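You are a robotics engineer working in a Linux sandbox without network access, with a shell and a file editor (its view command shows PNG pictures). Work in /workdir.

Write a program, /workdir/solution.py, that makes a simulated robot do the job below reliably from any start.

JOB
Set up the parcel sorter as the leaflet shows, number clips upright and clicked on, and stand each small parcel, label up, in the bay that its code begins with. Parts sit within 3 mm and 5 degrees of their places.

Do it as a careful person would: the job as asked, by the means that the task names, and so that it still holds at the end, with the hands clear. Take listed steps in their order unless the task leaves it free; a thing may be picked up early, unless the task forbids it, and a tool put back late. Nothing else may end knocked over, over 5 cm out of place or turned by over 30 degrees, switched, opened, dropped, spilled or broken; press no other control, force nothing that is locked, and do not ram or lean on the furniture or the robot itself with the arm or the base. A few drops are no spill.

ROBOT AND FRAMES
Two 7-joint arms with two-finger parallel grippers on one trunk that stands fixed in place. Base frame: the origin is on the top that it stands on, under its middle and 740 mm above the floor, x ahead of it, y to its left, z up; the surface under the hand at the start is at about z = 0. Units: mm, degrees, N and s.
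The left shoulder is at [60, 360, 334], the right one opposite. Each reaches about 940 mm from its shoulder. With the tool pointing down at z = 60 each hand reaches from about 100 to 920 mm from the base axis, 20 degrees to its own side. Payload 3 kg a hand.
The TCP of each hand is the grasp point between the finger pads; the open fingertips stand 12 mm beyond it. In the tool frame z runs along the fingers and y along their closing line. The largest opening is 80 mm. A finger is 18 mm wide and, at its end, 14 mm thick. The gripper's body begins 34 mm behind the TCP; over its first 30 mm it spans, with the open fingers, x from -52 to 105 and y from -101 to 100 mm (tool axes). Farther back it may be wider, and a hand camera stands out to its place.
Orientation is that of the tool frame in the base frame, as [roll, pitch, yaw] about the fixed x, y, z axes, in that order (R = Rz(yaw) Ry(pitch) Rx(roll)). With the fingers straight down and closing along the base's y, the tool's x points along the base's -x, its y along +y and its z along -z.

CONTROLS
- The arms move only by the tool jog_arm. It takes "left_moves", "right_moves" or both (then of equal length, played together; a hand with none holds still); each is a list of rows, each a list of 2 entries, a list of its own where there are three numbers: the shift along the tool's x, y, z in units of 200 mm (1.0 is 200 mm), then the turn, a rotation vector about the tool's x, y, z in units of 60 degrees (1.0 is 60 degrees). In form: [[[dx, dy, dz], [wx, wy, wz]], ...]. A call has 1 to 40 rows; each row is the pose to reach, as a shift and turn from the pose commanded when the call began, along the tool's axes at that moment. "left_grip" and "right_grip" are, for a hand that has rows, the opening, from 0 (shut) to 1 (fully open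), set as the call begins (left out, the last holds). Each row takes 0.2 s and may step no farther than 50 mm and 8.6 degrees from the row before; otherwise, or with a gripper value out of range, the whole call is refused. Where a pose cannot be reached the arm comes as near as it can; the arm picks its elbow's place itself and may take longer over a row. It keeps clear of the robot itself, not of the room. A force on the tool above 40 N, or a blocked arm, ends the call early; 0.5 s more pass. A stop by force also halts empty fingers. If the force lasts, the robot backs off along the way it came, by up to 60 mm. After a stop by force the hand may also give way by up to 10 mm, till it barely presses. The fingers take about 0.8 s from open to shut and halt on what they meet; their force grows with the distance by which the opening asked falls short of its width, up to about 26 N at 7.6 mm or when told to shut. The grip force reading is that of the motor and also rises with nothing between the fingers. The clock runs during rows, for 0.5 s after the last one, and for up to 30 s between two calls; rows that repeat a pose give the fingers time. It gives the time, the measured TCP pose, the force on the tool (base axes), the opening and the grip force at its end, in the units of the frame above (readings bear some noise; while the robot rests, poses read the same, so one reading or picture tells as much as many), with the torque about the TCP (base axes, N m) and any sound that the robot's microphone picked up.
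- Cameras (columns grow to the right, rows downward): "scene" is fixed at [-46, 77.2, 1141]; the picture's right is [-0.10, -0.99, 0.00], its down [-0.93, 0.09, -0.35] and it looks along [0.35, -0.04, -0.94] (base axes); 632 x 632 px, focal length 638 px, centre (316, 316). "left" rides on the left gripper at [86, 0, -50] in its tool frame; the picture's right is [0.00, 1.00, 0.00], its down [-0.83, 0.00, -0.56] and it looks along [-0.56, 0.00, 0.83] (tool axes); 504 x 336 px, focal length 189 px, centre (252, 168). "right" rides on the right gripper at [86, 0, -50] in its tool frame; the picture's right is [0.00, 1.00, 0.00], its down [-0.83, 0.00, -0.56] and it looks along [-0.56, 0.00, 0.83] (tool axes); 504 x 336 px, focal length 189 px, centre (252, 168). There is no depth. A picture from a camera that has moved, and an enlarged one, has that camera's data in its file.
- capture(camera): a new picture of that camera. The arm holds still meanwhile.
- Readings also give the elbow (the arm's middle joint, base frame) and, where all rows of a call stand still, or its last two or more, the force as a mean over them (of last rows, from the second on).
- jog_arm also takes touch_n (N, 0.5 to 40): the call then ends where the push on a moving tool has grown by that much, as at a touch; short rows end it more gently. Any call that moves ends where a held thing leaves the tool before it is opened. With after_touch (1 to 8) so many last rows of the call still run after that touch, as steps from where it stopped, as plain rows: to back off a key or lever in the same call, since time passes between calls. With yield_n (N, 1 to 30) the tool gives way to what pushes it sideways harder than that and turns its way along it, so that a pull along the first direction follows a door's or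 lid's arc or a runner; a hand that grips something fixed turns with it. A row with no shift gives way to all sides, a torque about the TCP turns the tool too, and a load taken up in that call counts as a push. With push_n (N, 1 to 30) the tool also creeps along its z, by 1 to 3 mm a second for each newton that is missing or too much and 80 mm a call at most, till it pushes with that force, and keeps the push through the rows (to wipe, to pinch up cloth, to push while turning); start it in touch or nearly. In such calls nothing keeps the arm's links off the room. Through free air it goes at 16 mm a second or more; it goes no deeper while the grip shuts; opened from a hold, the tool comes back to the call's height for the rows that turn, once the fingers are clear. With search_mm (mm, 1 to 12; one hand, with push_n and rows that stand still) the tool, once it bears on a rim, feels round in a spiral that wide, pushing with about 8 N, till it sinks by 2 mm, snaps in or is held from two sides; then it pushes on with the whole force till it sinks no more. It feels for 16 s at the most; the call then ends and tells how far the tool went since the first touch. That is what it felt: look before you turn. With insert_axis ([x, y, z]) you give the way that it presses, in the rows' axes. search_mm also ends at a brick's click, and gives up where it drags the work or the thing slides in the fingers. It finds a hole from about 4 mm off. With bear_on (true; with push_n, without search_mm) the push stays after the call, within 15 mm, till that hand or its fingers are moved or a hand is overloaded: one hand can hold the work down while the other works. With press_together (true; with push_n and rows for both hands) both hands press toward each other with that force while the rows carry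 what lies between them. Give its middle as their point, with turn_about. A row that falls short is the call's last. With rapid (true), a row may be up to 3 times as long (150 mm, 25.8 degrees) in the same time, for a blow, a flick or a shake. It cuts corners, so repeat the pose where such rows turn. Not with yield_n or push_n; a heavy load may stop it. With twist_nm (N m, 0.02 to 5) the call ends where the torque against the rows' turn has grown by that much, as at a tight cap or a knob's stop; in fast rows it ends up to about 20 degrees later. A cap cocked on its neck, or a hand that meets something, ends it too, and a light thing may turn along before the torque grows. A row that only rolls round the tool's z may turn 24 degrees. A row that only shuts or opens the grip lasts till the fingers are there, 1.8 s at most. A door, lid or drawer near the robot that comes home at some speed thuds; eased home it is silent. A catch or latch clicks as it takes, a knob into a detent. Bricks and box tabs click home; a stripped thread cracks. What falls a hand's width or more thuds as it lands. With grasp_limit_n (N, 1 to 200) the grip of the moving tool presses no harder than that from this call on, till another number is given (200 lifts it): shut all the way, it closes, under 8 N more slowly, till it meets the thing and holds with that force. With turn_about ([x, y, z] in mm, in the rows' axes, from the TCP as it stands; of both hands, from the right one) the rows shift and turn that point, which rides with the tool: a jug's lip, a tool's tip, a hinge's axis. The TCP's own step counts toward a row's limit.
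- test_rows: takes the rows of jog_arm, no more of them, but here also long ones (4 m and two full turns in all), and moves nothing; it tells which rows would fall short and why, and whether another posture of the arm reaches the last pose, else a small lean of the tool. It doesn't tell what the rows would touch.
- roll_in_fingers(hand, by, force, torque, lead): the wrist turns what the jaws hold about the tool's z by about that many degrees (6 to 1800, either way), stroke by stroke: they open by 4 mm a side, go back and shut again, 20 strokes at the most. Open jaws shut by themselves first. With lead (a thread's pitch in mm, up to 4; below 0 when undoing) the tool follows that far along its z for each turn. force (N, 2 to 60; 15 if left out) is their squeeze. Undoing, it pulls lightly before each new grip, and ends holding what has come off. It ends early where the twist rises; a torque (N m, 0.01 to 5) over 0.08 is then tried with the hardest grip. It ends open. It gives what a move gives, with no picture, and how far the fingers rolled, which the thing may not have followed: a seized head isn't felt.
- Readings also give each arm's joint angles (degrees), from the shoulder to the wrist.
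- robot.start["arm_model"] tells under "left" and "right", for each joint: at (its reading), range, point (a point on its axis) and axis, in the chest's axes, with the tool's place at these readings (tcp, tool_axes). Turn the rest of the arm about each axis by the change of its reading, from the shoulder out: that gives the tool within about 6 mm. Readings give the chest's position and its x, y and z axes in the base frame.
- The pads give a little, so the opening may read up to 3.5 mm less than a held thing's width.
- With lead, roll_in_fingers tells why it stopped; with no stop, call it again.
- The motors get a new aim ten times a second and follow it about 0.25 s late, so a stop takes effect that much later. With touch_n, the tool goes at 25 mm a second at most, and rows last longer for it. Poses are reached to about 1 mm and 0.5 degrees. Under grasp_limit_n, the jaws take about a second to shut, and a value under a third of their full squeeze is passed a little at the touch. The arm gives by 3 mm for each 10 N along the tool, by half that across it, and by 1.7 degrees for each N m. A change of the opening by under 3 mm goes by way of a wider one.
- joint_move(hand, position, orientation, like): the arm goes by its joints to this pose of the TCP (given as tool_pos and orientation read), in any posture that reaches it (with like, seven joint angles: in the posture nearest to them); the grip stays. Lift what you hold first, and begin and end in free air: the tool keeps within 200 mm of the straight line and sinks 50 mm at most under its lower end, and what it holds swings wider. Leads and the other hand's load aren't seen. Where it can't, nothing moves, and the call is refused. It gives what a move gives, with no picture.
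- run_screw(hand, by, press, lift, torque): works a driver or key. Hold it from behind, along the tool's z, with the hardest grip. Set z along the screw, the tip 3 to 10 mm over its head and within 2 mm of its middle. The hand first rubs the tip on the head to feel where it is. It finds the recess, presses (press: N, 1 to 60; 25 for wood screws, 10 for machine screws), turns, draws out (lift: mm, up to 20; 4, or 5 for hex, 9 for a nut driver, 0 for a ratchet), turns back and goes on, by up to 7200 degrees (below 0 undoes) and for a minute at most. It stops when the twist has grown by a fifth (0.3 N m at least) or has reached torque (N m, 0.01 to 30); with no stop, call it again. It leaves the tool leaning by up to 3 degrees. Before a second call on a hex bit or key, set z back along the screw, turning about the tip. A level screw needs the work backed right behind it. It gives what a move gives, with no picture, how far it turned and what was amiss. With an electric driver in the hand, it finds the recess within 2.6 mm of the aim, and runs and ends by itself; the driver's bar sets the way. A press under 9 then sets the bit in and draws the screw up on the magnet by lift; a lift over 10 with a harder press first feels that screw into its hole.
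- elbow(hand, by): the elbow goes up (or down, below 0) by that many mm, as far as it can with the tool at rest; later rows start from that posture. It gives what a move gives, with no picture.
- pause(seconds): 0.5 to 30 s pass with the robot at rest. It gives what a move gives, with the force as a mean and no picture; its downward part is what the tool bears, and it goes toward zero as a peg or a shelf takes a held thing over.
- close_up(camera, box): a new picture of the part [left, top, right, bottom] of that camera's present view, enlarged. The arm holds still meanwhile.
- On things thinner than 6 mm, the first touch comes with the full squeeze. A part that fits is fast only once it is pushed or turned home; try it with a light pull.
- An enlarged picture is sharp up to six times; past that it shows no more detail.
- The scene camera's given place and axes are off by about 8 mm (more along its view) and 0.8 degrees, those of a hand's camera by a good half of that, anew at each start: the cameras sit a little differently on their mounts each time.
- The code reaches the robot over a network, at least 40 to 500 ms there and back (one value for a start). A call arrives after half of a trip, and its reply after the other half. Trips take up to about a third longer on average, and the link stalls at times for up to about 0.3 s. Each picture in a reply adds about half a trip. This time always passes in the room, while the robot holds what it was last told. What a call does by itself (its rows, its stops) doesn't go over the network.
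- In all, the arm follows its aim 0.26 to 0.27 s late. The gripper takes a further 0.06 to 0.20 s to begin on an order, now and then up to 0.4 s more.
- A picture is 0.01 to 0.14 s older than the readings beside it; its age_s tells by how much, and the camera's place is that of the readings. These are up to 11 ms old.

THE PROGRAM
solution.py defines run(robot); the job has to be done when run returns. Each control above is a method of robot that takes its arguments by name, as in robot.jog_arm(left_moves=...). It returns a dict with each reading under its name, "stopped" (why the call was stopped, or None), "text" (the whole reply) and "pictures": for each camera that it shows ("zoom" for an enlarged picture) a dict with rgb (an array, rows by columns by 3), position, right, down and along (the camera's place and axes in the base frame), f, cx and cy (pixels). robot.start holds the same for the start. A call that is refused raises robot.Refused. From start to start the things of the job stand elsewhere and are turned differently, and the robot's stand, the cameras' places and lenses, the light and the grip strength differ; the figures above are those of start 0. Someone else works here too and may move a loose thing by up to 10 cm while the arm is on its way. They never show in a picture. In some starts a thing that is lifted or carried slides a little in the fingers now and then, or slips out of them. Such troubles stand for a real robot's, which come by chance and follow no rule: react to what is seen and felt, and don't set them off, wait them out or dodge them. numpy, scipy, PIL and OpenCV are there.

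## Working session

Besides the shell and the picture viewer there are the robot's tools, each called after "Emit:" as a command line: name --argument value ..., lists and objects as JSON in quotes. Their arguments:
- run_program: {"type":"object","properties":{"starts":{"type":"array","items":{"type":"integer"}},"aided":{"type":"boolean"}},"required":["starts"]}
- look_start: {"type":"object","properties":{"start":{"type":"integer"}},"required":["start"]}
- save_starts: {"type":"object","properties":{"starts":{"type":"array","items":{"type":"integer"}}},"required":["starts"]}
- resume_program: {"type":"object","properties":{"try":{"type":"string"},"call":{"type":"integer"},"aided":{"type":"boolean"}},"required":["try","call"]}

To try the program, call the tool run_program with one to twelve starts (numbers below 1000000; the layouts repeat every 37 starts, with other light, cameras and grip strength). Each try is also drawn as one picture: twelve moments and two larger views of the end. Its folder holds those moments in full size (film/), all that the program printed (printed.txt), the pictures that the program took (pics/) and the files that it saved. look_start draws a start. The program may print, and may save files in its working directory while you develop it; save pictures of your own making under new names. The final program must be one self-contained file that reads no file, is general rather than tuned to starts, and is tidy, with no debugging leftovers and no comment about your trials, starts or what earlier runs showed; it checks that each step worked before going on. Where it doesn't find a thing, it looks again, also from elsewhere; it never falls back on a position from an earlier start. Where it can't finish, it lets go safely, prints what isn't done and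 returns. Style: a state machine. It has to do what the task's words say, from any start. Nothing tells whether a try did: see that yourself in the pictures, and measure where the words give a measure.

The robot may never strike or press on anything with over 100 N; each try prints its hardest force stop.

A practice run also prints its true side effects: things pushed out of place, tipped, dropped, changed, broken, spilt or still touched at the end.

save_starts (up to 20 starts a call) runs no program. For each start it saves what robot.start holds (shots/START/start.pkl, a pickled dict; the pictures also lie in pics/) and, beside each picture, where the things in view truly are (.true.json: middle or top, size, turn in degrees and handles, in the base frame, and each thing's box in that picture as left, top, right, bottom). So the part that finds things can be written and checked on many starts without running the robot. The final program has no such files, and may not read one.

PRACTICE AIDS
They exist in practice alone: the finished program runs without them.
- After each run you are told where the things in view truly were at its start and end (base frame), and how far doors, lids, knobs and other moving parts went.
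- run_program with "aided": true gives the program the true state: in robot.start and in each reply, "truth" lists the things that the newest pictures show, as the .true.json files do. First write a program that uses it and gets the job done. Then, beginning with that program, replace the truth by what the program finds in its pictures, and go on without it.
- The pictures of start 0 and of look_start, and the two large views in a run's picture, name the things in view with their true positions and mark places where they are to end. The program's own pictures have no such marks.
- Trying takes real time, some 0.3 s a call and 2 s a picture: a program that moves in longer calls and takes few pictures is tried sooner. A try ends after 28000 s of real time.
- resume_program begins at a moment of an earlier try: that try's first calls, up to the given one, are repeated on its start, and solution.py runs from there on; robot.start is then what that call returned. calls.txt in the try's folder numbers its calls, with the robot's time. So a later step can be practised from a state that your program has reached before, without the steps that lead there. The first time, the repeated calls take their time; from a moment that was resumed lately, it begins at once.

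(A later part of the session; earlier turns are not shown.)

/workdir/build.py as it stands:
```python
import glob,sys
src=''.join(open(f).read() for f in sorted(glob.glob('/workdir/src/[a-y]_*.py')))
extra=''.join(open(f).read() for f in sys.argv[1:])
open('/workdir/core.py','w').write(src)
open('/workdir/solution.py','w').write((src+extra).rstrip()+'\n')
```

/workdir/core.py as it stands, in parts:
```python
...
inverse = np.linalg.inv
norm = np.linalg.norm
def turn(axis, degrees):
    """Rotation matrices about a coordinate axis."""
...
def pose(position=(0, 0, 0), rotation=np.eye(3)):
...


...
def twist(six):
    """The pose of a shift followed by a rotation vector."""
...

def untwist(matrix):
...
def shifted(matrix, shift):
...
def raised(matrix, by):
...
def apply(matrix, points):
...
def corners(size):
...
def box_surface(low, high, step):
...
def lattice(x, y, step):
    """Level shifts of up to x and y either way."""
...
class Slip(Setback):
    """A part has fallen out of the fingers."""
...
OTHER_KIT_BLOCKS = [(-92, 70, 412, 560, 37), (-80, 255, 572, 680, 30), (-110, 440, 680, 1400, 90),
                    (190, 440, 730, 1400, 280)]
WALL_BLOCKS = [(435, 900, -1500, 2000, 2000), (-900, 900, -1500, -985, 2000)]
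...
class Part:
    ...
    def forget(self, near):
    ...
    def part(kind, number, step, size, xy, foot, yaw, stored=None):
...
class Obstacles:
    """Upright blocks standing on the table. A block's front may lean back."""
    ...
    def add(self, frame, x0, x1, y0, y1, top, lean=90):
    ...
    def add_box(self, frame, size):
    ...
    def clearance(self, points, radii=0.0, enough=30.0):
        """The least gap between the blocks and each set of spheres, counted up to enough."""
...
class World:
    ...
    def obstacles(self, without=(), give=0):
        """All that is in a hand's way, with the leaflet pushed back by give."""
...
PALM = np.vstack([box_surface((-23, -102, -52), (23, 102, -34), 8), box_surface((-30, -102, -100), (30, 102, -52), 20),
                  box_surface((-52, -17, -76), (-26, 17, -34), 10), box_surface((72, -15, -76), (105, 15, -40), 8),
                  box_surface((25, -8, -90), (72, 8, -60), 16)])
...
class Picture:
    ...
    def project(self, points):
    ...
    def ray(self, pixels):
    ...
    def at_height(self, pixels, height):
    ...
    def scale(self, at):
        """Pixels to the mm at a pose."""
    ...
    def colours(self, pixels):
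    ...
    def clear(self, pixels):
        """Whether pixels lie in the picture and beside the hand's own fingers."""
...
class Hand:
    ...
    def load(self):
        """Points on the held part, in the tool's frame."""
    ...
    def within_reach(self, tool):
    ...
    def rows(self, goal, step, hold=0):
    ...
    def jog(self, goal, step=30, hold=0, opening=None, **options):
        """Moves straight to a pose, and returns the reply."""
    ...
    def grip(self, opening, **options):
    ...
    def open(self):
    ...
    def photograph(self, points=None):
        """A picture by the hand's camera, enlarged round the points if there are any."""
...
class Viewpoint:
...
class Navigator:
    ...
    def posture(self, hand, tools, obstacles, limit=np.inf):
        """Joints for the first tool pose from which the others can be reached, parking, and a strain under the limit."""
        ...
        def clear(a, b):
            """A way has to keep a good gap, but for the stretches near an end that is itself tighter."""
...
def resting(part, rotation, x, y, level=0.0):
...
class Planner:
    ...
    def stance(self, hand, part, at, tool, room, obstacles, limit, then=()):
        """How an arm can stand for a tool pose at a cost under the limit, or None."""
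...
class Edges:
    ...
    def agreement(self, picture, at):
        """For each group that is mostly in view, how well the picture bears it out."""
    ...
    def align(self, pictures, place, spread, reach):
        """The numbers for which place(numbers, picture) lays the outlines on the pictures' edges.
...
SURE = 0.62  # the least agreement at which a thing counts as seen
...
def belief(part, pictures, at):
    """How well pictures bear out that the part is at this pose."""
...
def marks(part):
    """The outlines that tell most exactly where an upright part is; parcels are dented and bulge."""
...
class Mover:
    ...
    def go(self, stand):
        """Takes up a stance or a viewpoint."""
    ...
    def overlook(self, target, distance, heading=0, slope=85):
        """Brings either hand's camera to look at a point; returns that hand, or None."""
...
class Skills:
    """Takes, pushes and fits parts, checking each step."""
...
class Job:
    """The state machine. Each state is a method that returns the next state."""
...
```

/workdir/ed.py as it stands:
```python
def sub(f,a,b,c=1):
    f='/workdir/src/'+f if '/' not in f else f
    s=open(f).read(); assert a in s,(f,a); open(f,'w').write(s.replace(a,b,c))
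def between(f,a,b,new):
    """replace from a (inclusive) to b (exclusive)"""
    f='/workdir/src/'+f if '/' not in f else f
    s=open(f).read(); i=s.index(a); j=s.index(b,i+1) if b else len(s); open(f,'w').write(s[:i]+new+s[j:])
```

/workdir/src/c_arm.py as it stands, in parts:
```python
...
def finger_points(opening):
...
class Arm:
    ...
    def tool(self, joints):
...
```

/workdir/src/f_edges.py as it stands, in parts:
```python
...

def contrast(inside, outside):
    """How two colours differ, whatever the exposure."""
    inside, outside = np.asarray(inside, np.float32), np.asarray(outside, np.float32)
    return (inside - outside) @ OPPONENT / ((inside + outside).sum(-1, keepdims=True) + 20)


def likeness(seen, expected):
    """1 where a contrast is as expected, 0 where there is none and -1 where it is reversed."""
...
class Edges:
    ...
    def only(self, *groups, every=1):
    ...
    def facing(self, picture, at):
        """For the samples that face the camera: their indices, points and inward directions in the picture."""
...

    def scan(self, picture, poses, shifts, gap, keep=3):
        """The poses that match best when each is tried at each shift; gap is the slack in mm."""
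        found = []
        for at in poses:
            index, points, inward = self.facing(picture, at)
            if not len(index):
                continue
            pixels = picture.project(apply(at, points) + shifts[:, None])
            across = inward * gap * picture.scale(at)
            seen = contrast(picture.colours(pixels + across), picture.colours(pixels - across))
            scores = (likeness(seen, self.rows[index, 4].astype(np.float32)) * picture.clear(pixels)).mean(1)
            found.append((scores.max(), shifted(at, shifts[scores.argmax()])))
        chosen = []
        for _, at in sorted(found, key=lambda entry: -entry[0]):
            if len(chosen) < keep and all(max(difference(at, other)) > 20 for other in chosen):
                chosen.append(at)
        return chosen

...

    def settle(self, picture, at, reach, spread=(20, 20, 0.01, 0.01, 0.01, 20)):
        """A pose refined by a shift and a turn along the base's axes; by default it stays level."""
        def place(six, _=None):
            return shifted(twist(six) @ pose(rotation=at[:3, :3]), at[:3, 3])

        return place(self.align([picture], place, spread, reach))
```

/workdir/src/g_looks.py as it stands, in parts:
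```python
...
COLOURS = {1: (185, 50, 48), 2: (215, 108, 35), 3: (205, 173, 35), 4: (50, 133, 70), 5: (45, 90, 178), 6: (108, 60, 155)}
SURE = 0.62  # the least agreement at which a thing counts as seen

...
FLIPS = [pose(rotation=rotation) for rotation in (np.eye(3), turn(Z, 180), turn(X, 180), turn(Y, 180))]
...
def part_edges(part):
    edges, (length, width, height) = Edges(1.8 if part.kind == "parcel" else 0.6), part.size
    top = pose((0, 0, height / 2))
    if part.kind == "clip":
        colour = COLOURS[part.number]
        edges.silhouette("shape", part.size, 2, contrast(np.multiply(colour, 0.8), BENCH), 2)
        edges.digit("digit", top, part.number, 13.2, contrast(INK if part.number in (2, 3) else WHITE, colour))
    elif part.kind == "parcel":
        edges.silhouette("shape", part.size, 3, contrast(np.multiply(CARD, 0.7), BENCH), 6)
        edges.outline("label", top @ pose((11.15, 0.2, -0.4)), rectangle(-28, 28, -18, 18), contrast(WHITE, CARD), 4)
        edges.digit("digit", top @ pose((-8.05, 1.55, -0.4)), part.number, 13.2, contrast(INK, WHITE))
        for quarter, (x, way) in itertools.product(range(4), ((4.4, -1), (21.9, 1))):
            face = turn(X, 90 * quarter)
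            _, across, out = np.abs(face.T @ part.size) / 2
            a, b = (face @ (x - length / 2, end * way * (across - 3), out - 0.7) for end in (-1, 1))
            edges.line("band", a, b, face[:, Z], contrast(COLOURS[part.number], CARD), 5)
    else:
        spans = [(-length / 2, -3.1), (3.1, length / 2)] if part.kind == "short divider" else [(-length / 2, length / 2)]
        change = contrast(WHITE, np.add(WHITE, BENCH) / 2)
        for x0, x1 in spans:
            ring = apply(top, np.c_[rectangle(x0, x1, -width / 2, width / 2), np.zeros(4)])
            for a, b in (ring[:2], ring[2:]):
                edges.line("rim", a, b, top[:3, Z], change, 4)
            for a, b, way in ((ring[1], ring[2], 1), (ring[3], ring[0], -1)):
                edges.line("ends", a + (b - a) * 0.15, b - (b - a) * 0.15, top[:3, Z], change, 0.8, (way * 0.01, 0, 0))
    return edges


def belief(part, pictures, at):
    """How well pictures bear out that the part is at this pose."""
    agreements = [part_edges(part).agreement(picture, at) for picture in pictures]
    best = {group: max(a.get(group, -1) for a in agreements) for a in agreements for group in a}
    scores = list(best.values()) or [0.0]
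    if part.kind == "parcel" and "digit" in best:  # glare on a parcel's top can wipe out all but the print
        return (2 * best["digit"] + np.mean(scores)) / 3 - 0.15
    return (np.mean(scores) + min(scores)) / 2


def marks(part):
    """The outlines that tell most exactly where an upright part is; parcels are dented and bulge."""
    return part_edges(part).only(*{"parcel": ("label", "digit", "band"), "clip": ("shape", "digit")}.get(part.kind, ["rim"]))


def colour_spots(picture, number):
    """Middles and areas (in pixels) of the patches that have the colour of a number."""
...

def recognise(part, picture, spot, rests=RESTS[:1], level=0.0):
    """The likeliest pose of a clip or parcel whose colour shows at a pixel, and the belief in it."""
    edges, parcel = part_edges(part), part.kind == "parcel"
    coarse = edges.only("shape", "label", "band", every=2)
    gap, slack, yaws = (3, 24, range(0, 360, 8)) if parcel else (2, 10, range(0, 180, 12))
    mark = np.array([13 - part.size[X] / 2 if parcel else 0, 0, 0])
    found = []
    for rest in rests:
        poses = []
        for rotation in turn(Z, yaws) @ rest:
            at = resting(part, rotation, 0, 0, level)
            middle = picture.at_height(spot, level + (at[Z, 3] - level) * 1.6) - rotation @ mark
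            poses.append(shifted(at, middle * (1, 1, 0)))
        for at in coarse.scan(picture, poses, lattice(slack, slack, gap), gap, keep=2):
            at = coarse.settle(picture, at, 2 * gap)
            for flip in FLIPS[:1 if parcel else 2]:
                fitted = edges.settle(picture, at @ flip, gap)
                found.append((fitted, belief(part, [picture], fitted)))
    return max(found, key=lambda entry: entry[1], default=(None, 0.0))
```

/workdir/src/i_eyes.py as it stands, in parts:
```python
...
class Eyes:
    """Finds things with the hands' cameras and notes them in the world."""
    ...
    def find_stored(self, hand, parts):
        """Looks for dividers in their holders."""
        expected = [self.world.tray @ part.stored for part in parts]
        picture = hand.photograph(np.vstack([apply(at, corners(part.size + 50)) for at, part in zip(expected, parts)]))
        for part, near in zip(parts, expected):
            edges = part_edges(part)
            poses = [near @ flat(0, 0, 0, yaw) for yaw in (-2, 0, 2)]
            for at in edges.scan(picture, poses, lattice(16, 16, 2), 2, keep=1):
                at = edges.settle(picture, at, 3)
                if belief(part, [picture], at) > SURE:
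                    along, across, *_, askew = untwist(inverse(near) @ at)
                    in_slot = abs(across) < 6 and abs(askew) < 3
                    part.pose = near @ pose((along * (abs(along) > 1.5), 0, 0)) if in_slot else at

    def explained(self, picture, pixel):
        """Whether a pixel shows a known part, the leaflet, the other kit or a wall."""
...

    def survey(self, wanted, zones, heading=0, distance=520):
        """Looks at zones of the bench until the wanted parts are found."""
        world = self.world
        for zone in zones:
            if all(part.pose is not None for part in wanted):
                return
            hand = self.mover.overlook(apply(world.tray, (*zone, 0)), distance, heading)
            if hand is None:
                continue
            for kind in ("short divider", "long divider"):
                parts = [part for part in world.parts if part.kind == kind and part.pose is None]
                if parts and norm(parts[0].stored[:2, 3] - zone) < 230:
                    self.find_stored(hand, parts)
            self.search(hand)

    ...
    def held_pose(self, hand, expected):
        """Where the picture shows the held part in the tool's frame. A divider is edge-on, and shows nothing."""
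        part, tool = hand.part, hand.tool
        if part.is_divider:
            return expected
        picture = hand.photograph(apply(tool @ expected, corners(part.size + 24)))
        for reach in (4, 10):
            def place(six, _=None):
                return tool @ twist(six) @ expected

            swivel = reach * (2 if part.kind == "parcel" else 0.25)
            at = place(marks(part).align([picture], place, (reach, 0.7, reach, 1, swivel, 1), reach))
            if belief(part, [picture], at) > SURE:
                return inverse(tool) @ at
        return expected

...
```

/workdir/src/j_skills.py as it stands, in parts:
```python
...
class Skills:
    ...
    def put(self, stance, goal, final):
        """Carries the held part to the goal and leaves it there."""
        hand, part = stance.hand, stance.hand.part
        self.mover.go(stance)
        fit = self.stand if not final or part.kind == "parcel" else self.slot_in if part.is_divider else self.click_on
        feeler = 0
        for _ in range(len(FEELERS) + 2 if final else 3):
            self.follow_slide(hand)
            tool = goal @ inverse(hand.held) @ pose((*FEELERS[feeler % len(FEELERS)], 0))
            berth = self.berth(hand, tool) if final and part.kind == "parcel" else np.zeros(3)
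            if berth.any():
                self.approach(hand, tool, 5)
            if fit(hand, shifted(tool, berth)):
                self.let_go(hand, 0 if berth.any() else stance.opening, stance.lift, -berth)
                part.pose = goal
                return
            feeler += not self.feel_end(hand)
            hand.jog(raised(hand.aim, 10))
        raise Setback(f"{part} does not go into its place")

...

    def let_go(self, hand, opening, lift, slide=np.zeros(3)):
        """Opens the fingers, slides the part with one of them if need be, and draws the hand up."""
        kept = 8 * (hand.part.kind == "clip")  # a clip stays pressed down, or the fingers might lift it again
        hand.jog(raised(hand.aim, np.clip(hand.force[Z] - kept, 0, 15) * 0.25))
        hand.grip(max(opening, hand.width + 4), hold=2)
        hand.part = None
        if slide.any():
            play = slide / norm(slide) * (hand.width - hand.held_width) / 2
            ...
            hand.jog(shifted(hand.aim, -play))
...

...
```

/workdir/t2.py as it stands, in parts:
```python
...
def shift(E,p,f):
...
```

View /workdir/v/a.png

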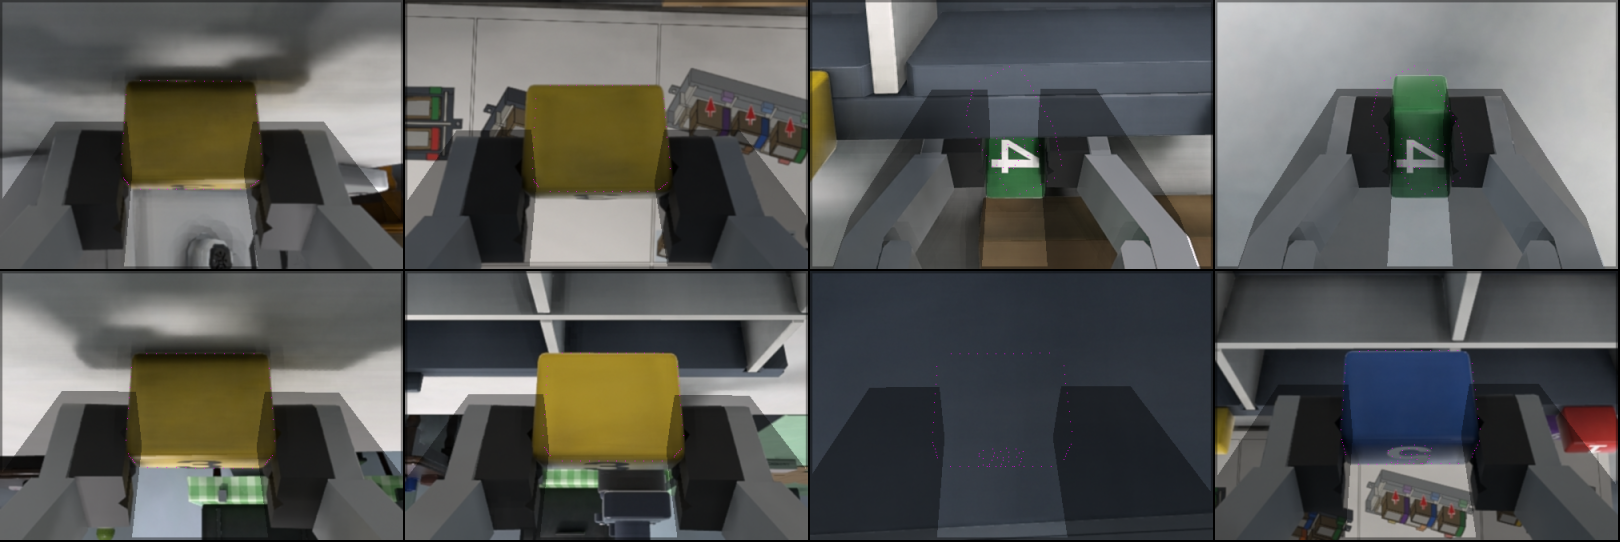

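```bash
cd /workdir; cat > e.py <<'E'
from ed import *
between('i_eyes.py','''        for reach in (4, 10):
            def place(six''','''            if belief(part, [picture], at) > SURE:
                return inverse(tool)''','''        level = tool @ pose(rotation=turn(Y, np.degrees(np.arctan2(-tool[Z, X], -tool[Z, Z]))))
        free = 1 if "digit" in marks(part).agreement(picture, tool @ expected) else 0.001  # else it can only sink
        swivel = free * (2 if part.kind == "parcel" else 0.25)

        def place(six, _=None):
            return level @ twist(six) @ inverse(level) @ tool @ expected

        for reach in (4, 10):
            at = place(marks(part).align([picture], place, (reach * free, 0.7, reach, 1, reach * swivel, 1), reach))
''')
sub('j_skills.py','''                part.pose = goal
                return
''','''                part.pose = goal
                if hand.pops and final and part.kind == "clip":
                    self.press_home(hand, part)
                return
''')
sub('j_skills.py','''    def let_go(self''','''    def press_home(self, hand, clip):
        """Presses with the shut fingertips on a clip that came loose as it was let go."""
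        hover, tips = hand.aim, finger_points(0) @ hand.aim[:3, :3].T
        tips = tips[tips[:, Z] < tips[:, Z].min() + 1.5].mean(0)
        touch = pose(apply(clip.pose, (0, 0, clip.size[Z] / 2)) - tips, hover[:3, :3])
        hand.grip(0)
        hand.jog(raised(touch, max(8, hover[Z, 3] - touch[Z, 3])))
        hand.jog(raised(touch, 8), step=12)
        if "snap" in str(hand.jog(raised(touch, -6), step=1.5, touch_n=15).get("heard")):
            hand.pops.clear()
        hand.jog(raised(touch, 8), step=5)
        hand.jog(hover)

    def let_go(self''')
E
python e.py; grep -n "def finger_points" -A12 src/c_arm.py; cat > t.py <<'E'
import re,glob,pickle,numpy as np
np.set_printoptions(precision=0,suppress=True)
for d in sorted(glob.glob('runs/0[1-4]*')):
    try: L=open(d+'/trace.txt').read().split('\n')
    except: continue
    if int(d[5:8])<16: continue
    D=None; out=[]
    for i,l in enumerate(L):
        if l.startswith('PRINT') and 'slipped' in l:
            name=l.split('Setback: ')[1].split(' slipped')[0]
            mv=[x for x in L[:i] if re.match(r'  #\d+ t',x)][-1]; n=int(mv.split()[0][1:]); at=np.array(mv.split('[')[1].split(']')[0].split(),float)
            D=D or pickle.load(open(d+'/log.pkl','rb'))
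            key='number clip' if 'clip' in name else 'small parcel' if 'parcel' in name else name.rstrip(' 1234')
            before=[t for q in D['pics'] if q['call']<n for t in (q['truth'] or []) if t['name']==key and 'centre' in t]
            c=[t for q in D['pics'] if n<q['call']<n+40 for t in (q['truth'] or []) if t['name']==key and 'centre' in t and not any(np.abs(np.subtract(t['centre'],b['centre'])).max()<1.5 for b in before)]
            t=c and c[0]
            out.append('%s %s@%s->%s'%(name[0]+name[-1],mv.split()[2][:3],at,t and (np.array(t['centre']),t['tilt'])))
    if out: print(d[5:8],d[-3:],' | '.join(out).replace('array','').replace('.','').replace('  ',' '))
E
python t.py
```

```text
26:def finger_points(opening):
27-    x, across, z, side = np.meshgrid((-9, -3, 3, 9), (0, 0.5, 1), (12, 7, 2, -2, -6, -10, -14, -18, -26, -34), (-1, 1))
28-    thickness = np.interp(z, (-18, -2), (25, 14))
29-    return np.stack([x, side * (opening / 2 + across * thickness), z], -1).reshape(-1, 3)
30-
31-
32-def sphere_gap(a, b):
33-    """The least gap between two sets of spheres (x, y, z, radius)."""
34-    a, b = a[..., :, None, :], b[..., None, :, :]
35-    return (norm(a[..., :3] - b[..., :3], axis=-1) - a[..., 3] - b[..., 3]).min((-1, -2))
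36-
37-
38-class Arm:
021 111 s3 jog@[296 365 108]->(([293, 364, 22]), 0)
024 129 s1 jog@[311 -88 58]->(([310, -88, 24]), 0) | s2 jog@[295 26 108]->(([294, 27, 22]), 0) | p1 jog@[ 426 -755 151]->(([ 447, -754,  31]), 0)
031 151 p4 jog@[350 -85 157]->(([345, -69, 34]), 0)
031 152 p3 jog@[ 176 -200 153]->(([ 154, -207,  28]), 0) | p3 jog@[ 154 -200 126]->(([ 152, -207,  28]), 0)
041 162 c6 joi@[456 290 190]->[] | p6 joi@[583 273 366]->(([ 472, -103,  38]), 0)
041 163 c4 joi@[324 156 105]->(([392, 264, 10]), 0)
041 164 c5 joi@[444 172 198]->(([514, 322, 10]), 0) | p5 jog@[ 359 -266 155]->(([274,  6, 127]), 0)
041 165 c4 joi@[ 521 -281 130]->(([ 566, -369,  10]), 0) | c4 joi@[316 240 248]->(([461, 98, 10]), 0) | c4 joi@[234 288 149]->(([440, 85, 14]), 90) | p5 jog@[ 439 -173 107]->(([ 438, -177,  29]), 0) | p6 joi@[276 50 174]->(([ 275, -125,  44]), 90)
```

```bash
cd /workdir; python build.py dev_log.py; cp core.py core_sim.py; cat sim.py; cat src/e_planner.py | sed -n 1,160p
```

```text
import os; os.environ['OMP_NUM_THREADS']=os.environ['OPENBLAS_NUM_THREADS']='1'
from data import *
import sys,time,multiprocessing as mp
L=pickle.load(open('layouts.pkl','rb')); D=load('016_start125'); D=dict(start=D['start'])
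def mkjob(k): return jobof(dict(D,worlds=[L[k]]))
def one(k):
    job=mkjob(k); W=job.world; P=job.planner; out=[]; t0=time.time(); n=0
    for p in W.parts: p.done=p.pose is None
    while n<40:
        todo=[p for p in W.parts if not p.done]
        if not todo: break
        todo=[p for p in todo if p.step==todo[0].step]; n+=1
        part=next((p for p in todo if not P.shut_in(p,todo)),None)
        part=part or todo[0]; shut=P.shut_in(part,[p for p in W.parts if not p.done]); T=shut and P.clear_away(shut[0])
        if T: out.append('shut')
        else: T=P.plan(part)
        nm=lambda p:'%s%d(%d,%d)'%(p.kind[0].upper(),p.number,*p.pose[:2,3])
        if T is None: out.append('FAIL '+nm(part)); part.done=True; part.pose=part.places(W.tray)[0]; continue
        if T.cost>9 or not T.final or T.give: out.append('%s%s %s%.0f+%.0f%s'%(nm(T.part),'' if T.final else ('push' if T.grasp is None else '' if T.grasp.exact else '~')+'>(%d,%d)'%tuple(T.goal[:2,3]),T.pick.hand.name[0],T.pick.cost,T.put.cost,' g%d'%T.give if T.give else ''))
        T.part.pose=T.goal; T.part.done=T.final
        if T.give: W.leaflet=W.leaflet@flat(T.give-8,0,0)
    return '%d [%ds] '%(k,time.time()-t0)+'; '.join(out)
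if __name__=='__main__':
    with mp.Pool(2) as pool:
        for r in pool.imap(one,[int(a) for a in sys.argv[1:]] or range(37)): print(r,flush=True)
# ---------------------------------------------------------------------------- postures and routes

LEAST_GAP = 7.0  # between the spheres of links where an arm stands


@dataclass(eq=False)
class Viewpoint:
    hand: object
    heading: float
    slope: float
    joints: np.ndarray
    park: tuple
    strain: float


def link_gap(links, obstacles):
    """The least gap that an arm's spheres keep from the bench and the things on it."""
    return np.minimum(obstacles.clearance(links[..., :3], links[..., 3]), (links[..., Z] - links[..., 3]).min(-1))


def winding_way(start, end, limits, clear):
    """A way found by growing branches at random from both ends until two can be joined, or None."""
    random = np.random.default_rng(0)
    trees = [[start]], [[end]]  # each branch lists the postures from its root on

    def nearest(tree, joints):
        return tree[norm(np.array([branch[-1] for branch in tree]) - joints, axis=1).argmin()]

    for attempt in range(3000):
        side = attempt % 2
        aim = np.clip(start + (end - start) * random.random() + random.normal(0, 35, len(start)), *limits.T)
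        branch = nearest(trees[side], aim)
        tip = branch[-1] + (aim - branch[-1]) * min(1, random.uniform(5, 40) / norm(aim - branch[-1]))
        if clear(branch[-1], tip):
            trees[side].append(branch + [tip])
            other = nearest(trees[1 - side], tip)
            if clear(tip, other[-1]):
                way = (branch + [tip] + other[::-1])[::1 - 2 * side]
                for k, stop in enumerate(way[:-2]):
                    del way[k + 1:next((m for m in range(len(way) - 1, k + 1, -1) if clear(way[k], way[m])), 0)]
                return way
    return None


class Navigator:
    """Finds postures and routes that keep the arms clear of the bench and of the robot itself."""

    def __init__(self, world, hands):
        self.world, self.hands = world, hands
        self.columns = Obstacles().add_columns(hands)
        self.feet = np.vstack([LINK_SPHERES[0] + (*hand.arm.shoulder[:2], 0, 0) for hand in hands])

    def other(self, hand):
        return next(h for h in self.hands if h is not hand)

    def parking(self, hand, spheres):
        """The park in which the other arm is best out of the way of these spheres, and the gap."""
        idle, options = self.other(hand), []
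        for park in sorted(PARKS, key=lambda park: park != idle.parked):
            options.append((park, sphere_gap(idle.arm.parked_spheres(park), spheres).min()))
            if options[-1][1] > 28:
                break
        return max(options, key=lambda option: option[1])

    def posture(self, hand, tools, obstacles, limit=np.inf):
        """Joints for the first tool pose from which the others can be reached, parking, and a strain under the limit."""
        arm, options = hand.arm, []
        balls = LINK_SPHERES[-1]
        gripper = np.c_[apply(np.array(tools), balls[:, :3]).reshape(-1, 3), np.tile(balls[:, 3], len(tools))]
        if sphere_gap(gripper, self.feet) < LEAST_GAP:
            return None
        for tool in reversed(tools):
            options.insert(0, arm.postures(tool))
            if sum(strain.min(initial=np.inf) for _, strain in options) >= limit * len(tools):
                return None
        chains, strain = [options[0][0][::2]], options[0][1][::2]
        for others, other_strain in options[1:]:
            steps = np.abs(chains[-1][:, None, [4, 6]] - others[:, [4, 6]]).sum(-1)
            effort = other_strain + np.maximum(0, steps - 20) / 25
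            chains.append(others[effort.argmin(1)])
            strain = strain + effort.min(1)
        chains, strain, best = np.stack(chains, 1), strain / len(tools), None
        for batch in np.split(np.argsort(strain), (1, 10)):
            batch = batch[strain[batch] < limit]
            if not len(batch):
                break
            spheres = arm.spheres(chains[batch])
            own_gap = sphere_gap(spheres[..., arm.TRUNK, :], spheres[..., arm.DISTAL, :]).min(1)
            room_gap = link_gap(spheres[..., arm.LINKS, :], obstacles).min(1)
            costs = strain[batch] + np.maximum(0, 25 - own_gap) / 8 + np.maximum(0, 18 - room_gap) / 4
            usable = np.flatnonzero((own_gap > LEAST_GAP) & (room_gap > LEAST_GAP))
            for index in usable[np.argsort(costs[usable])][::3]:
                if costs[index] < limit:
                    park, gap = self.parking(hand, spheres[index])
                    cost = costs[index] + max(0, 25 - gap) / 8
                    if gap > LEAST_GAP and cost < limit:
                        best, limit = (chains[batch[index], 0], park, cost), cost - 0.5
        return best

    def gaps(self, hand, joints, obstacles):
        """The least gap that an arm and its load keep in each of these postures."""
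        arm, idle, load = hand.arm, self.other(hand), hand.load
        spheres = arm.spheres(joints)
        points = apply(arm.tool(joints), np.vstack([PALM[::3], finger_points(hand.width)[::2], load]))
        own = np.minimum(sphere_gap(spheres[:, arm.TRUNK], spheres[:, arm.DISTAL]),
                         sphere_gap(spheres, idle.arm.spheres(idle.joints)))
        # In a fast move the gripper strays from its way, so its gaps count for less.
        return np.min([0.55 * obstacles.clearance(points), 0.55 * points[..., Z].min(-1), own + 4,
                       link_gap(spheres[:, arm.LINKS], obstacles) + 4,
                       self.columns.clearance(points[:, -len(load) - 1:])], 0)

    def routes(self, hand, end, obstacles):
        """Clear ways to a posture, each as the postures to pass; the lowest and shortest come first."""
        arm, start = hand.arm, hand.joints
        ends = np.array([start, end])
        end_gaps = self.gaps(hand, ends, obstacles)

        def lifted(joints, height):
            tool = arm.tool(joints)
            if height <= tool[Z, 3] + 5:
                return joints
            options, strain = arm.postures(raised(tool, height - tool[Z, 3]))
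            return options[np.argmin(norm(options - joints, axis=1) / 30 + strain)] if len(options) else joints

        def drawn_in(joints):
            neutral = arm.upright(0, -20, 130, 70)
            neutral[[0, 6]] = joints[0] + joints[2], np.clip(joints[6] + joints[4], *arm.limits[6] + (5, -5))
            return neutral

        def clear(a, b):
            """A way has to keep a good gap, but for the stretches near an end that is itself tighter."""
            count = int(max(np.abs(b - a).max() / 5, norm(arm.tool(b) - arm.tool(a)) / 18)) + 3
            joints = np.linspace(a, b, count)
            slack = np.maximum(0, np.abs(joints[:, None] - ends).max(-1) - 12) / 3
            return (self.gaps(hand, joints, obstacles) > np.minimum(14, (end_gaps - 1.5 + slack).min(1))).all()

        low, high = sorted(arm.tool(ends)[:, Z, 3])
        ways = [[]] + [[lifted(start, z), lifted(end, z)] for z in (high, low + 45, low + 90, low + 150, 330, 420)]
        ways += [[lifted(start, z), drawn_in(start), drawn_in(end), lifted(end, z)] for z in (0, low + 70, low + 150, 330)]
        for way in dict.fromkeys(tuple(dict.fromkeys(map(tuple, [start, *way, end]))) for way in ways):
            stops = np.array(way)
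            if all(map(clear, stops, stops[1:])):
                yield stops[1:]
        way = end_gaps.min() > -10 and winding_way(start, end, arm.limits + (6, -6), clear)
        if way:
            yield way[1:]

    def viewpoints(self, hand, target, distance, headings=range(0, 360, 30), slopes=(85, 70, 55, 40)):
        """Postures from which the hand's camera looks at a point."""
        obstacles = self.world.obstacles()
        for slope, heading in itertools.product(slopes, headings):
            camera = turn(Z, heading) @ DOWN @ turn(Y, slope - 90) @ turn(Z, 90) @ turn(X, -8)
            sight = turn(Z, heading) @ turn(Y, slope) @ (distance, 0, 0)
            tool = pose(target - sight, camera) @ inverse(hand.lens)
            if hand.within_reach(tool) and obstacles.clearance(apply(tool, np.vstack([PALM, finger_points(80)]))) > 20:
                found = self.posture(hand, [tool], obstacles)
                if found:
                    yield Viewpoint(hand, heading, slope, *found)
```

```bash
cd /workdir; time python sim.py > sim4.txt 2>&1; cut -c1-330 sim4.txt
```

```text
Still running in the background as job /tmp/bash_jobs.1000/e8b120534de0 (pid 9661).
```

```bash
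cd /workdir; cut -c1-330 sim4.txt; ps aux | grep sim.py | head -4
```

```text
0 [30s] C4(538,347) l7+2; P5(145,-34)>(520,-260) r4+1; P6(192,-350)push>(195,-240) r9+9
1 [20s] P5(127,39)>(500,-260) r4+0
2 [29s] P6(275,-346)>(580,340) l2+0; P4(115,-50)>(440,260) l4+0
3 [30s] C3(664,396)>(500,400) l9+1; C4(560,481)>(460,40) l0+1
4 [12s] L0(465,55) r3+0 g26; C4(562,335) l5+3
5 [173s] C5(427,-366)~>(460,-40) r6+1; P2(530,-702) r5+4; P3(86,-563) r9+2; P4(397,-683)>(520,-20) r0+0; P5(326,-575)>(520,-20) r2+0; P5(520,-20) l1+9; P6(30,-705) r7+3
6 [107s] L0(465,55) r3+0 g12; C3(414,112)~>(460,-100) l8+0 g26; P1(221,-458)push>(301,-382) r5+5; P3(212,-238)push>(239,-215) l4+4; P6(56,-172)push>(125,-170) r13+13
7 [32s] C3(422,81)~>(460,160) l7+0; P3(190,-271)push>(135,-175) l9+9
8 [40s] L0(465,105) r4+0 g12; P4(266,-239) l3+6; P6(203,-338)push>(254,-435) l6+6
9 [65s] C3(141,245)~>(500,-280) r14+1; C4(413,436)>(460,40) l1+1; P5(314,-237) r4+4; P6(181,-264)push>(136,-163) l5+5
10 [35s] C3(430,153) l12+0; C5(99,192) r8+0; P5(148,-183)>(520,-240) l7+0
11 [29s] L0(465,55) r3+0 g12; P6(215,-432)push>(282,-412) r8+8
12 [82s] C3(87,199) l11+1; C5(416,236)~>(500,480) l7+0; P3(107,-131)>(520,-280) l4+1
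13 [72s] C4(412,-156) l13+0; C3(126,39) l7+1; C5(120,93) l8+0; P3(152,-567) r5+4; P4(243,-420)push>(352,-434) r6+6; P5(408,-577) r3+6; P6(534,-444) r3+5
14 [32s] L0(465,105) r3+0 g12; C3(75,156) r8+0; C4(457,491) l0+10; P1(210,-387)>(340,-380) l5+1; P6(97,-233)push>(195,-282) r10+10; P6(195,-282) l8+2
15 [11s] L0(465,-44) r3+0 g26; P1(236,-496) r8+1
16 [31s] L0(467,6) r3+0 g26; C4(588,311) l9+2; C6(420,119)~>(520,360) l8+0; P6(217,-371)push>(256,-475) l6+6
17 [36s] C5(183,264) r8+1; C4(414,243)~>(520,-280) l8+3; P5(204,-270)>(440,-180) l3+0
18 [38s] C1(76,63) r9+1; C4(427,-156) r9+0; C5(429,-195)~>(480,140) r6+0; P3(519,-534) r1+8; P4(195,-470)>(520,100) r9+0; P5(402,-528)>(520,100) r0+0; P6(207,-596)>(520,100) r4+0
19 [19s] L0(466,56) r3+0 g12; C4(462,266) r7+1 g12; P3(107,-153)>(520,400) l4+0
20 [33s] C6(496,-239)~>(480,120) r4+0; P3(189,-499) r8+3; P5(340,-505)>(520,140) r2+0; P6(187,-687)>(520,140) r1+0
21 [314s] L0(465,-444) r6+3; C5(508,-205) r8+4; P4(526,-691)>(520,-80) r0+0; P5(59,-619)push>(166,-645) r3+3; P5(166,-645) r4+14
22 [63s] C1(455,-90) l6+2; C3(364,-265) l9+0; C5(575,52)~>(440,100) l11+0; P3(271,-579)>(480,160) r3+0; P4(169,-483)>(460,160) r7+1; P5(523,-490)>(460,140) r4+0 g26; P6(33,-547) r9+5
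23 [18s] P6(195,-288)push>(156,-185) l4+4
24 [29s] P5(92,-195)push>(137,-142) l12+12; P6(225,-448) r9+0
25 [102s] C4(431,-351)>(480,120) r3+1; C6(484,-35) r5+3; P4(581,-579)>(520,100) r0+0; P5(366,-605)>(440,-60) r0+0
26 [27s] S4(245,402) l8+1; C3(452,200) r6+2; C4(369,108)>(420,-60) r5+0; P3(101,71) r8+2
27 [39s] P3(52,-172)push>(81,-108) l7+7; P6(209,-426) r8+0
28 [107s] P4(413,-368)>(480,180) r1+0; C3(148,-70)>(160,140) r6+1; C4(481,73) r2+0 g26; P3(249,-399) r8+3; P5(422,-219)>(520,200) l5+0; P6(110,-476)push>(211,-433) r8+8; P6(211,-433) r9+3
29 [8s] 
30 [120s] S4(245,402) l8+2; C1(622,380)~>(540,380) l5+1; C2(135,170) r11+0; P1(5,-234)push>(39,-232) r9+9; P1(39,-232)push>(74,-230) r15+15; FAIL P1(74,-230); P3(32,-133) l10+0; P6(232,-380)>(500,-300) r9+1
31 [94s] P6(304,-329)>(600,320) l0+0; C1(551,188)~>(460,140) l6+0 g26; C4(172,-92)~>(480,-160) l8+0; FAIL C5(131,262); P5(127,-179) l6+4
32 [180s] C2(136,-235)~>(160,-60) l9+1; C4(426,-297) r8+2; C5(398,-107)>(440,-40) l0+0; P3(124,-514)>(440,-40) r12+0; P4(416,-615) r4+6; P5(430,-810)>(500,-20) r0+0; P5(500,-20) l1+9; P6(127,-681)>(520,80) r2+0
33 [144s] L0(465,-445) r6+4; C3(413,-274) r9+1; C5(541,-64) r5+4; P4(366,-918)>(520,-100) r0+0; P5(399,-665) r2+13
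34 [50s] C4(521,550)>(460,260) l1+1; P4(112,60) r4+5; P5(71,-188)push>(105,-193) l13+13; P5(105,-193)push>(159,-237) r18+18; P5(159,-237)>(440,-180) l9+0
35 [162s] L0(465,-445) r6+4; C4(167,-504)>(440,-160) r17+0; C5(493,-58) r5+4; P3(45,-611)>(520,-100) r5+0; P4(410,-710)>(520,-100) r0+0; P5(547,-798) r1+13
36 [88s] C4(300,530)push>(409,531) l11+11; C4(409,531)>(480,520) l0+0; C5(550,430) l1+8; P4(204,-187)>(340,-320) l0+0
agent    10000  0.0  0.0   4320  2644 ?        S    08:00   0:00 grep sim.py
```

```bash
cd /workdir; cat > e.py <<'E'
from ed import *
# scan over several pictures
between('f_edges.py','''    def scan(self''','''        chosen = []''','''    def match(self, picture, at, shifts, gap):
        """How well a picture bears out a pose at each of these shifts; gap is the slack in mm."""
        index, points, inward = self.facing(picture, at)
        if not len(index):
            return np.zeros(len(shifts))
        pixels = picture.project(apply(at, points) + shifts[:, None])
        across = inward * gap * picture.scale(at)
        seen = contrast(picture.colours(pixels + across), picture.colours(pixels - across))
        return (likeness(seen, self.rows[index, 4].astype(np.float32)) * picture.clear(pixels)).mean(1)

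    def scan(self, pictures, poses, shifts, gap, keep=3):
        """The poses that match best when each is tried at each shift."""
        found = []
        for at in poses:
            scores = sum(self.match(picture, at, shifts, gap) for picture in pictures)
            found.append((scores.max(), shifted(at, shifts[scores.argmax()])))
''')
between('f_edges.py','''    def settle(self''',None,'''    def settle(self, pictures, at, reach, spread=LEVEL):
        """A pose refined by a shift and a turn along the base's axes."""
        def place(six, _=None):
            return shifted(twist(six) @ pose(rotation=at[:3, :3]), at[:3, 3])

        return place(self.align(pictures, place, spread, reach))


''')
sub('f_edges.py','''

def contrast(''','''# How far a pose may be off in its shifts and turns, if it is known to be level and if not.
LEVEL, ANYHOW = (20, 20, 0.01, 0.01, 0.01, 20), (20,) * 6


def contrast(''')
import re
for f in('g_looks.py','i_eyes.py'):
    s=open('src/'+f).read(); s=re.sub(r'\.(scan|settle)\(picture,',r'.\1([picture],',s); open('src/'+f,'w').write(s)
between('g_looks.py','''def belief(''','''def marks(''','''def belief(part, pictures, at):
    """How well pictures bear out that the part is at this pose."""
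    agreements = [part_edges(part).agreement(picture, at) for picture in pictures]
    scores = {group: (np.mean if group == "shape" else max)([a[group] for a in agreements if group in a])
              for agreement in agreements for group in agreement}
    values = list(scores.values()) or [0.0]
    if part.kind == "parcel" and "digit" in scores:  # glare on a parcel's top can wipe out all but the print
        return (2 * scores["digit"] + np.mean(values)) / 3 - 0.15
    return (np.mean(values) + min(values)) / 2


''')
between('g_looks.py','''def recognise(''',None,'''def band_middle(part):
    """The middle of a parcel's band, or of a clip, in the part's frame."""
    return np.array([np.mean(BAND) - part.size[X] / 2 if part.kind == "parcel" else 0, 0, 0])


def recognise(part, picture, spot):
    """The likeliest upright pose of a clip or parcel whose colour shows at a pixel, and the belief in it."""
    edges, parcel = part_edges(part), part.kind == "parcel"
    coarse = edges.only("shape", "label", "band", every=2)
    gap, slack, yaws = (3, 24, range(0, 360, 8)) if parcel else (2, 10, range(0, 180, 12))
    middle = picture.at_height(spot, 0.8 * part.size[Z])
    poses = [resting(part, rotation, *(middle - rotation @ band_middle(part))[:2]) for rotation in turn(Z, yaws)]
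    found = []
    for at in coarse.scan([picture], poses, lattice(slack, slack, gap), gap, keep=2):
        at = coarse.settle([picture], at, 2 * gap)
        found += [edges.settle([picture], at @ flip, gap) for flip in FLIPS[:1 if parcel else 2]]
    return max(((at, belief(part, [picture], at)) for at in found), key=lambda entry: entry[1])


def fallen_poses(part, pictures, spots):
    """Poses of every lean and turn at which the part's colour would show at these pixels."""
    eyes = np.array([picture.camera[:3, 3] for picture in pictures])
    rays = np.array([picture.ray(spot) for picture, spot in zip(pictures, spots)])
    rays /= norm(rays, axis=1, keepdims=True)
    across = np.eye(3) - rays[:, :, None] * rays[:, None]
    faces = (0, part.size[Z], part.size[Y]) if part.kind == "parcel" else np.prod(part.size) / part.size
    for up in box_surface((-2, -2, -2), (2, 2, 2), 1):
        lean = Rotation.align_vectors([(0, 0, 1)], [up / norm(up)])[0].as_matrix()
        for rotation in turn(Z, range(0, 360, 12)) @ lean if up[Z] >= 0 else ():
            areas = -rays @ rotation * faces
            shown = band_middle(part) + part.size / 2 * areas / np.abs(areas).sum(1, keepdims=True)
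            middle = np.linalg.lstsq(across.sum(0), (across @ (eyes - shown @ rotation.T)[..., None]).sum(0), rcond=None)[0]
            yield pose(middle.ravel(), rotation)


def reconstruct(part, pictures, spots):
    """The likeliest pose of a clip or parcel that may lie anyhow, and the belief in it."""
    edges, gap = part_edges(part), 4 if part.kind == "parcel" else 2
    coarse, found = edges.only("shape", "band", every=2), []
    shifts = np.array(list(itertools.product(range(-2, 3), repeat=3))) * gap
    for at in coarse.scan(pictures, fallen_poses(part, pictures, spots), shifts, gap, keep=6):
        at = coarse.settle(pictures, at, 2.5 * gap, ANYHOW)
        for flip in FLIPS[::2 if part.kind == "parcel" else 1]:
            found.append(edges.settle(pictures, at @ flip, gap, ANYHOW))

    def merit(at):
        digits = [edges.agreement(picture, at).get("digit", -1) for picture in pictures]
        return np.mean([coarse.agreement(picture, at).get("shape", 0) for picture in pictures]) + (max(digits) > 0.7) / 4

    found = [at for at in found if belief(part, pictures, at) > 0.5]
    best = max(found, key=lambda at: merit(at) + belief(part, pictures, at), default=None)
    return (None, 0.0) if best is None else (best, belief(part, pictures, best))


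''')
sub('g_looks.py','((4.4, -1), (21.9, 1))','zip(BAND, (-1, 1))')
sub('g_looks.py','''SURE = 0.62''','''BAND = (4.4, 21.9)  # from a parcel's end
SURE = 0.62''')
sub('i_eyes.py','''    def survey(self''','''    def examine(self, part, near):
        """Looks from several sides at a part that may have fallen over, and notes its pose if the pictures agree."""
        pictures, spots = [], []
        for heading, slope in ((0, 85), (45, 55), (-45, 55), (135, 55), (-135, 55)):
            hand = self.mover.overlook(near, 330, heading, slope)
            if hand:
                picture = hand.photograph(near + corners((190, 190, 100)))
                close = [spot for spot in colour_spots(picture, part.number) if not self.explained(picture, spot[0], part)
                         and norm(spot[0] - picture.project(near)) < 60 * picture.scale(pose(near))]
                if close:
                    pictures.append(picture)
                    spots.append(max(close, key=lambda spot: spot[1])[0])
        at, score = reconstruct(part, pictures, spots) if len(pictures) > 1 else (None, 0.0)
        if score > SURE:
            part.pose = at

    def survey(self''')
E
python e.py
cat > dev_drop.py <<'E'


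import os
def _drops(P,kinds,collect=False):
    """practice only: lets parts fall on the way"""
    put=Skills.put; R=[]
    def dropping(self,stance,goal,final):
        hand=stance.hand; part=hand.part
        if not R: R.append(np.random.default_rng(int(abs(hand.tool[:3,3].sum())*100)))
        r=R[0]
        if final and part.kind in kinds and r.random()<P and not getattr(part,'dropped',0):
            part.dropped=1
            for _ in range(20):
                s=r.random(); t=hand.tool.copy(); t[:3,3]=t[:3,3]*(1-s)+s*stance.hover[:3,3]; t[2,3]=r.uniform(135,190)+(part.kind=='parcel')*40
                t=t@pose(rotation=turn(Z,r.uniform(-40,40))@turn(Y,r.uniform(-55,55))@turn(X,r.uniform(-35,35)))
                f=hand.within_reach(t) and self.mover.navigator.posture(hand,[t],self.world.obstacles([part]),6)
                if f and self.world.obstacles([part]).clearance(apply(t,np.vstack([PALM,hand.load])))>15:
                    self.mover.go(Viewpoint(hand,0,0,*f)); hand.part=None; hand.grip(80,hold=8); part.forget(hand.tool)
                    raise Slip(f'{part} DROPPED')
        return put(self,stance,goal,final)
    Skills.put=dropping
    if collect:
        def find_again(self,part):
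            hand=self.mover.overlook(part.last_place,450); hand.photograph()
            name='number clip' if part.kind=='clip' else 'small parcel' if part.kind=='parcel' else part.kind
            T=[t for t in hand.robot.capture(camera=hand.name)['truth'] if t['name']==name and not any(p.pose is not None and norm(p.pose[:3,3]-t['centre'])<12 for p in self.world.parts)]
            print('EXAMINE',part,T)
            if T:
                near=np.r_[T[0]['centre'][:2],35.]+np.r_[R[0].normal(0,10,2),0]
                if part.kind=='parcel': near[:2]+=R[0].normal(0,10,2)
                self.examine(part,near); print('GOT',None if part.pose is None else untwist(part.pose).round(1))
            if part.pose is None: part.setbacks=99
        Eyes.find_again=find_again
E
cat > dev_c.py <<'E'
_drops(1.0,('clip','parcel'),True)
_plan=Job.plan
def plan(self):
    if getattr(self.part,'dropped',0): self.part.setbacks=99; return self.choose
    return _plan(self)
Job.plan=plan
Job.inspect=lambda self:None
E
python - <<'E'
from ed import *
between('i_eyes.py','    def explained(','        if world.leaflet is not None:','''    def explained(self, picture, pixel, fallen=None):
        """Whether a pixel shows a known part, the leaflet, the other kit or a wall. A fallen part may lie on another."""
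        world, known = self.world, Obstacles()
        for block in OTHER_KIT_BLOCKS + WALL_BLOCKS:
            known.add(world.tray, *block)
        for part in world.parts:
            if part.pose is not None and not part.is_divider and (fallen is None or part.number == fallen.number):
                known.add_box(part.pose, part.size)
''')
E
python build.py dev_drop.py dev_c.py dev_log.py; python -c "import solution"
```

```text
(no output)
```

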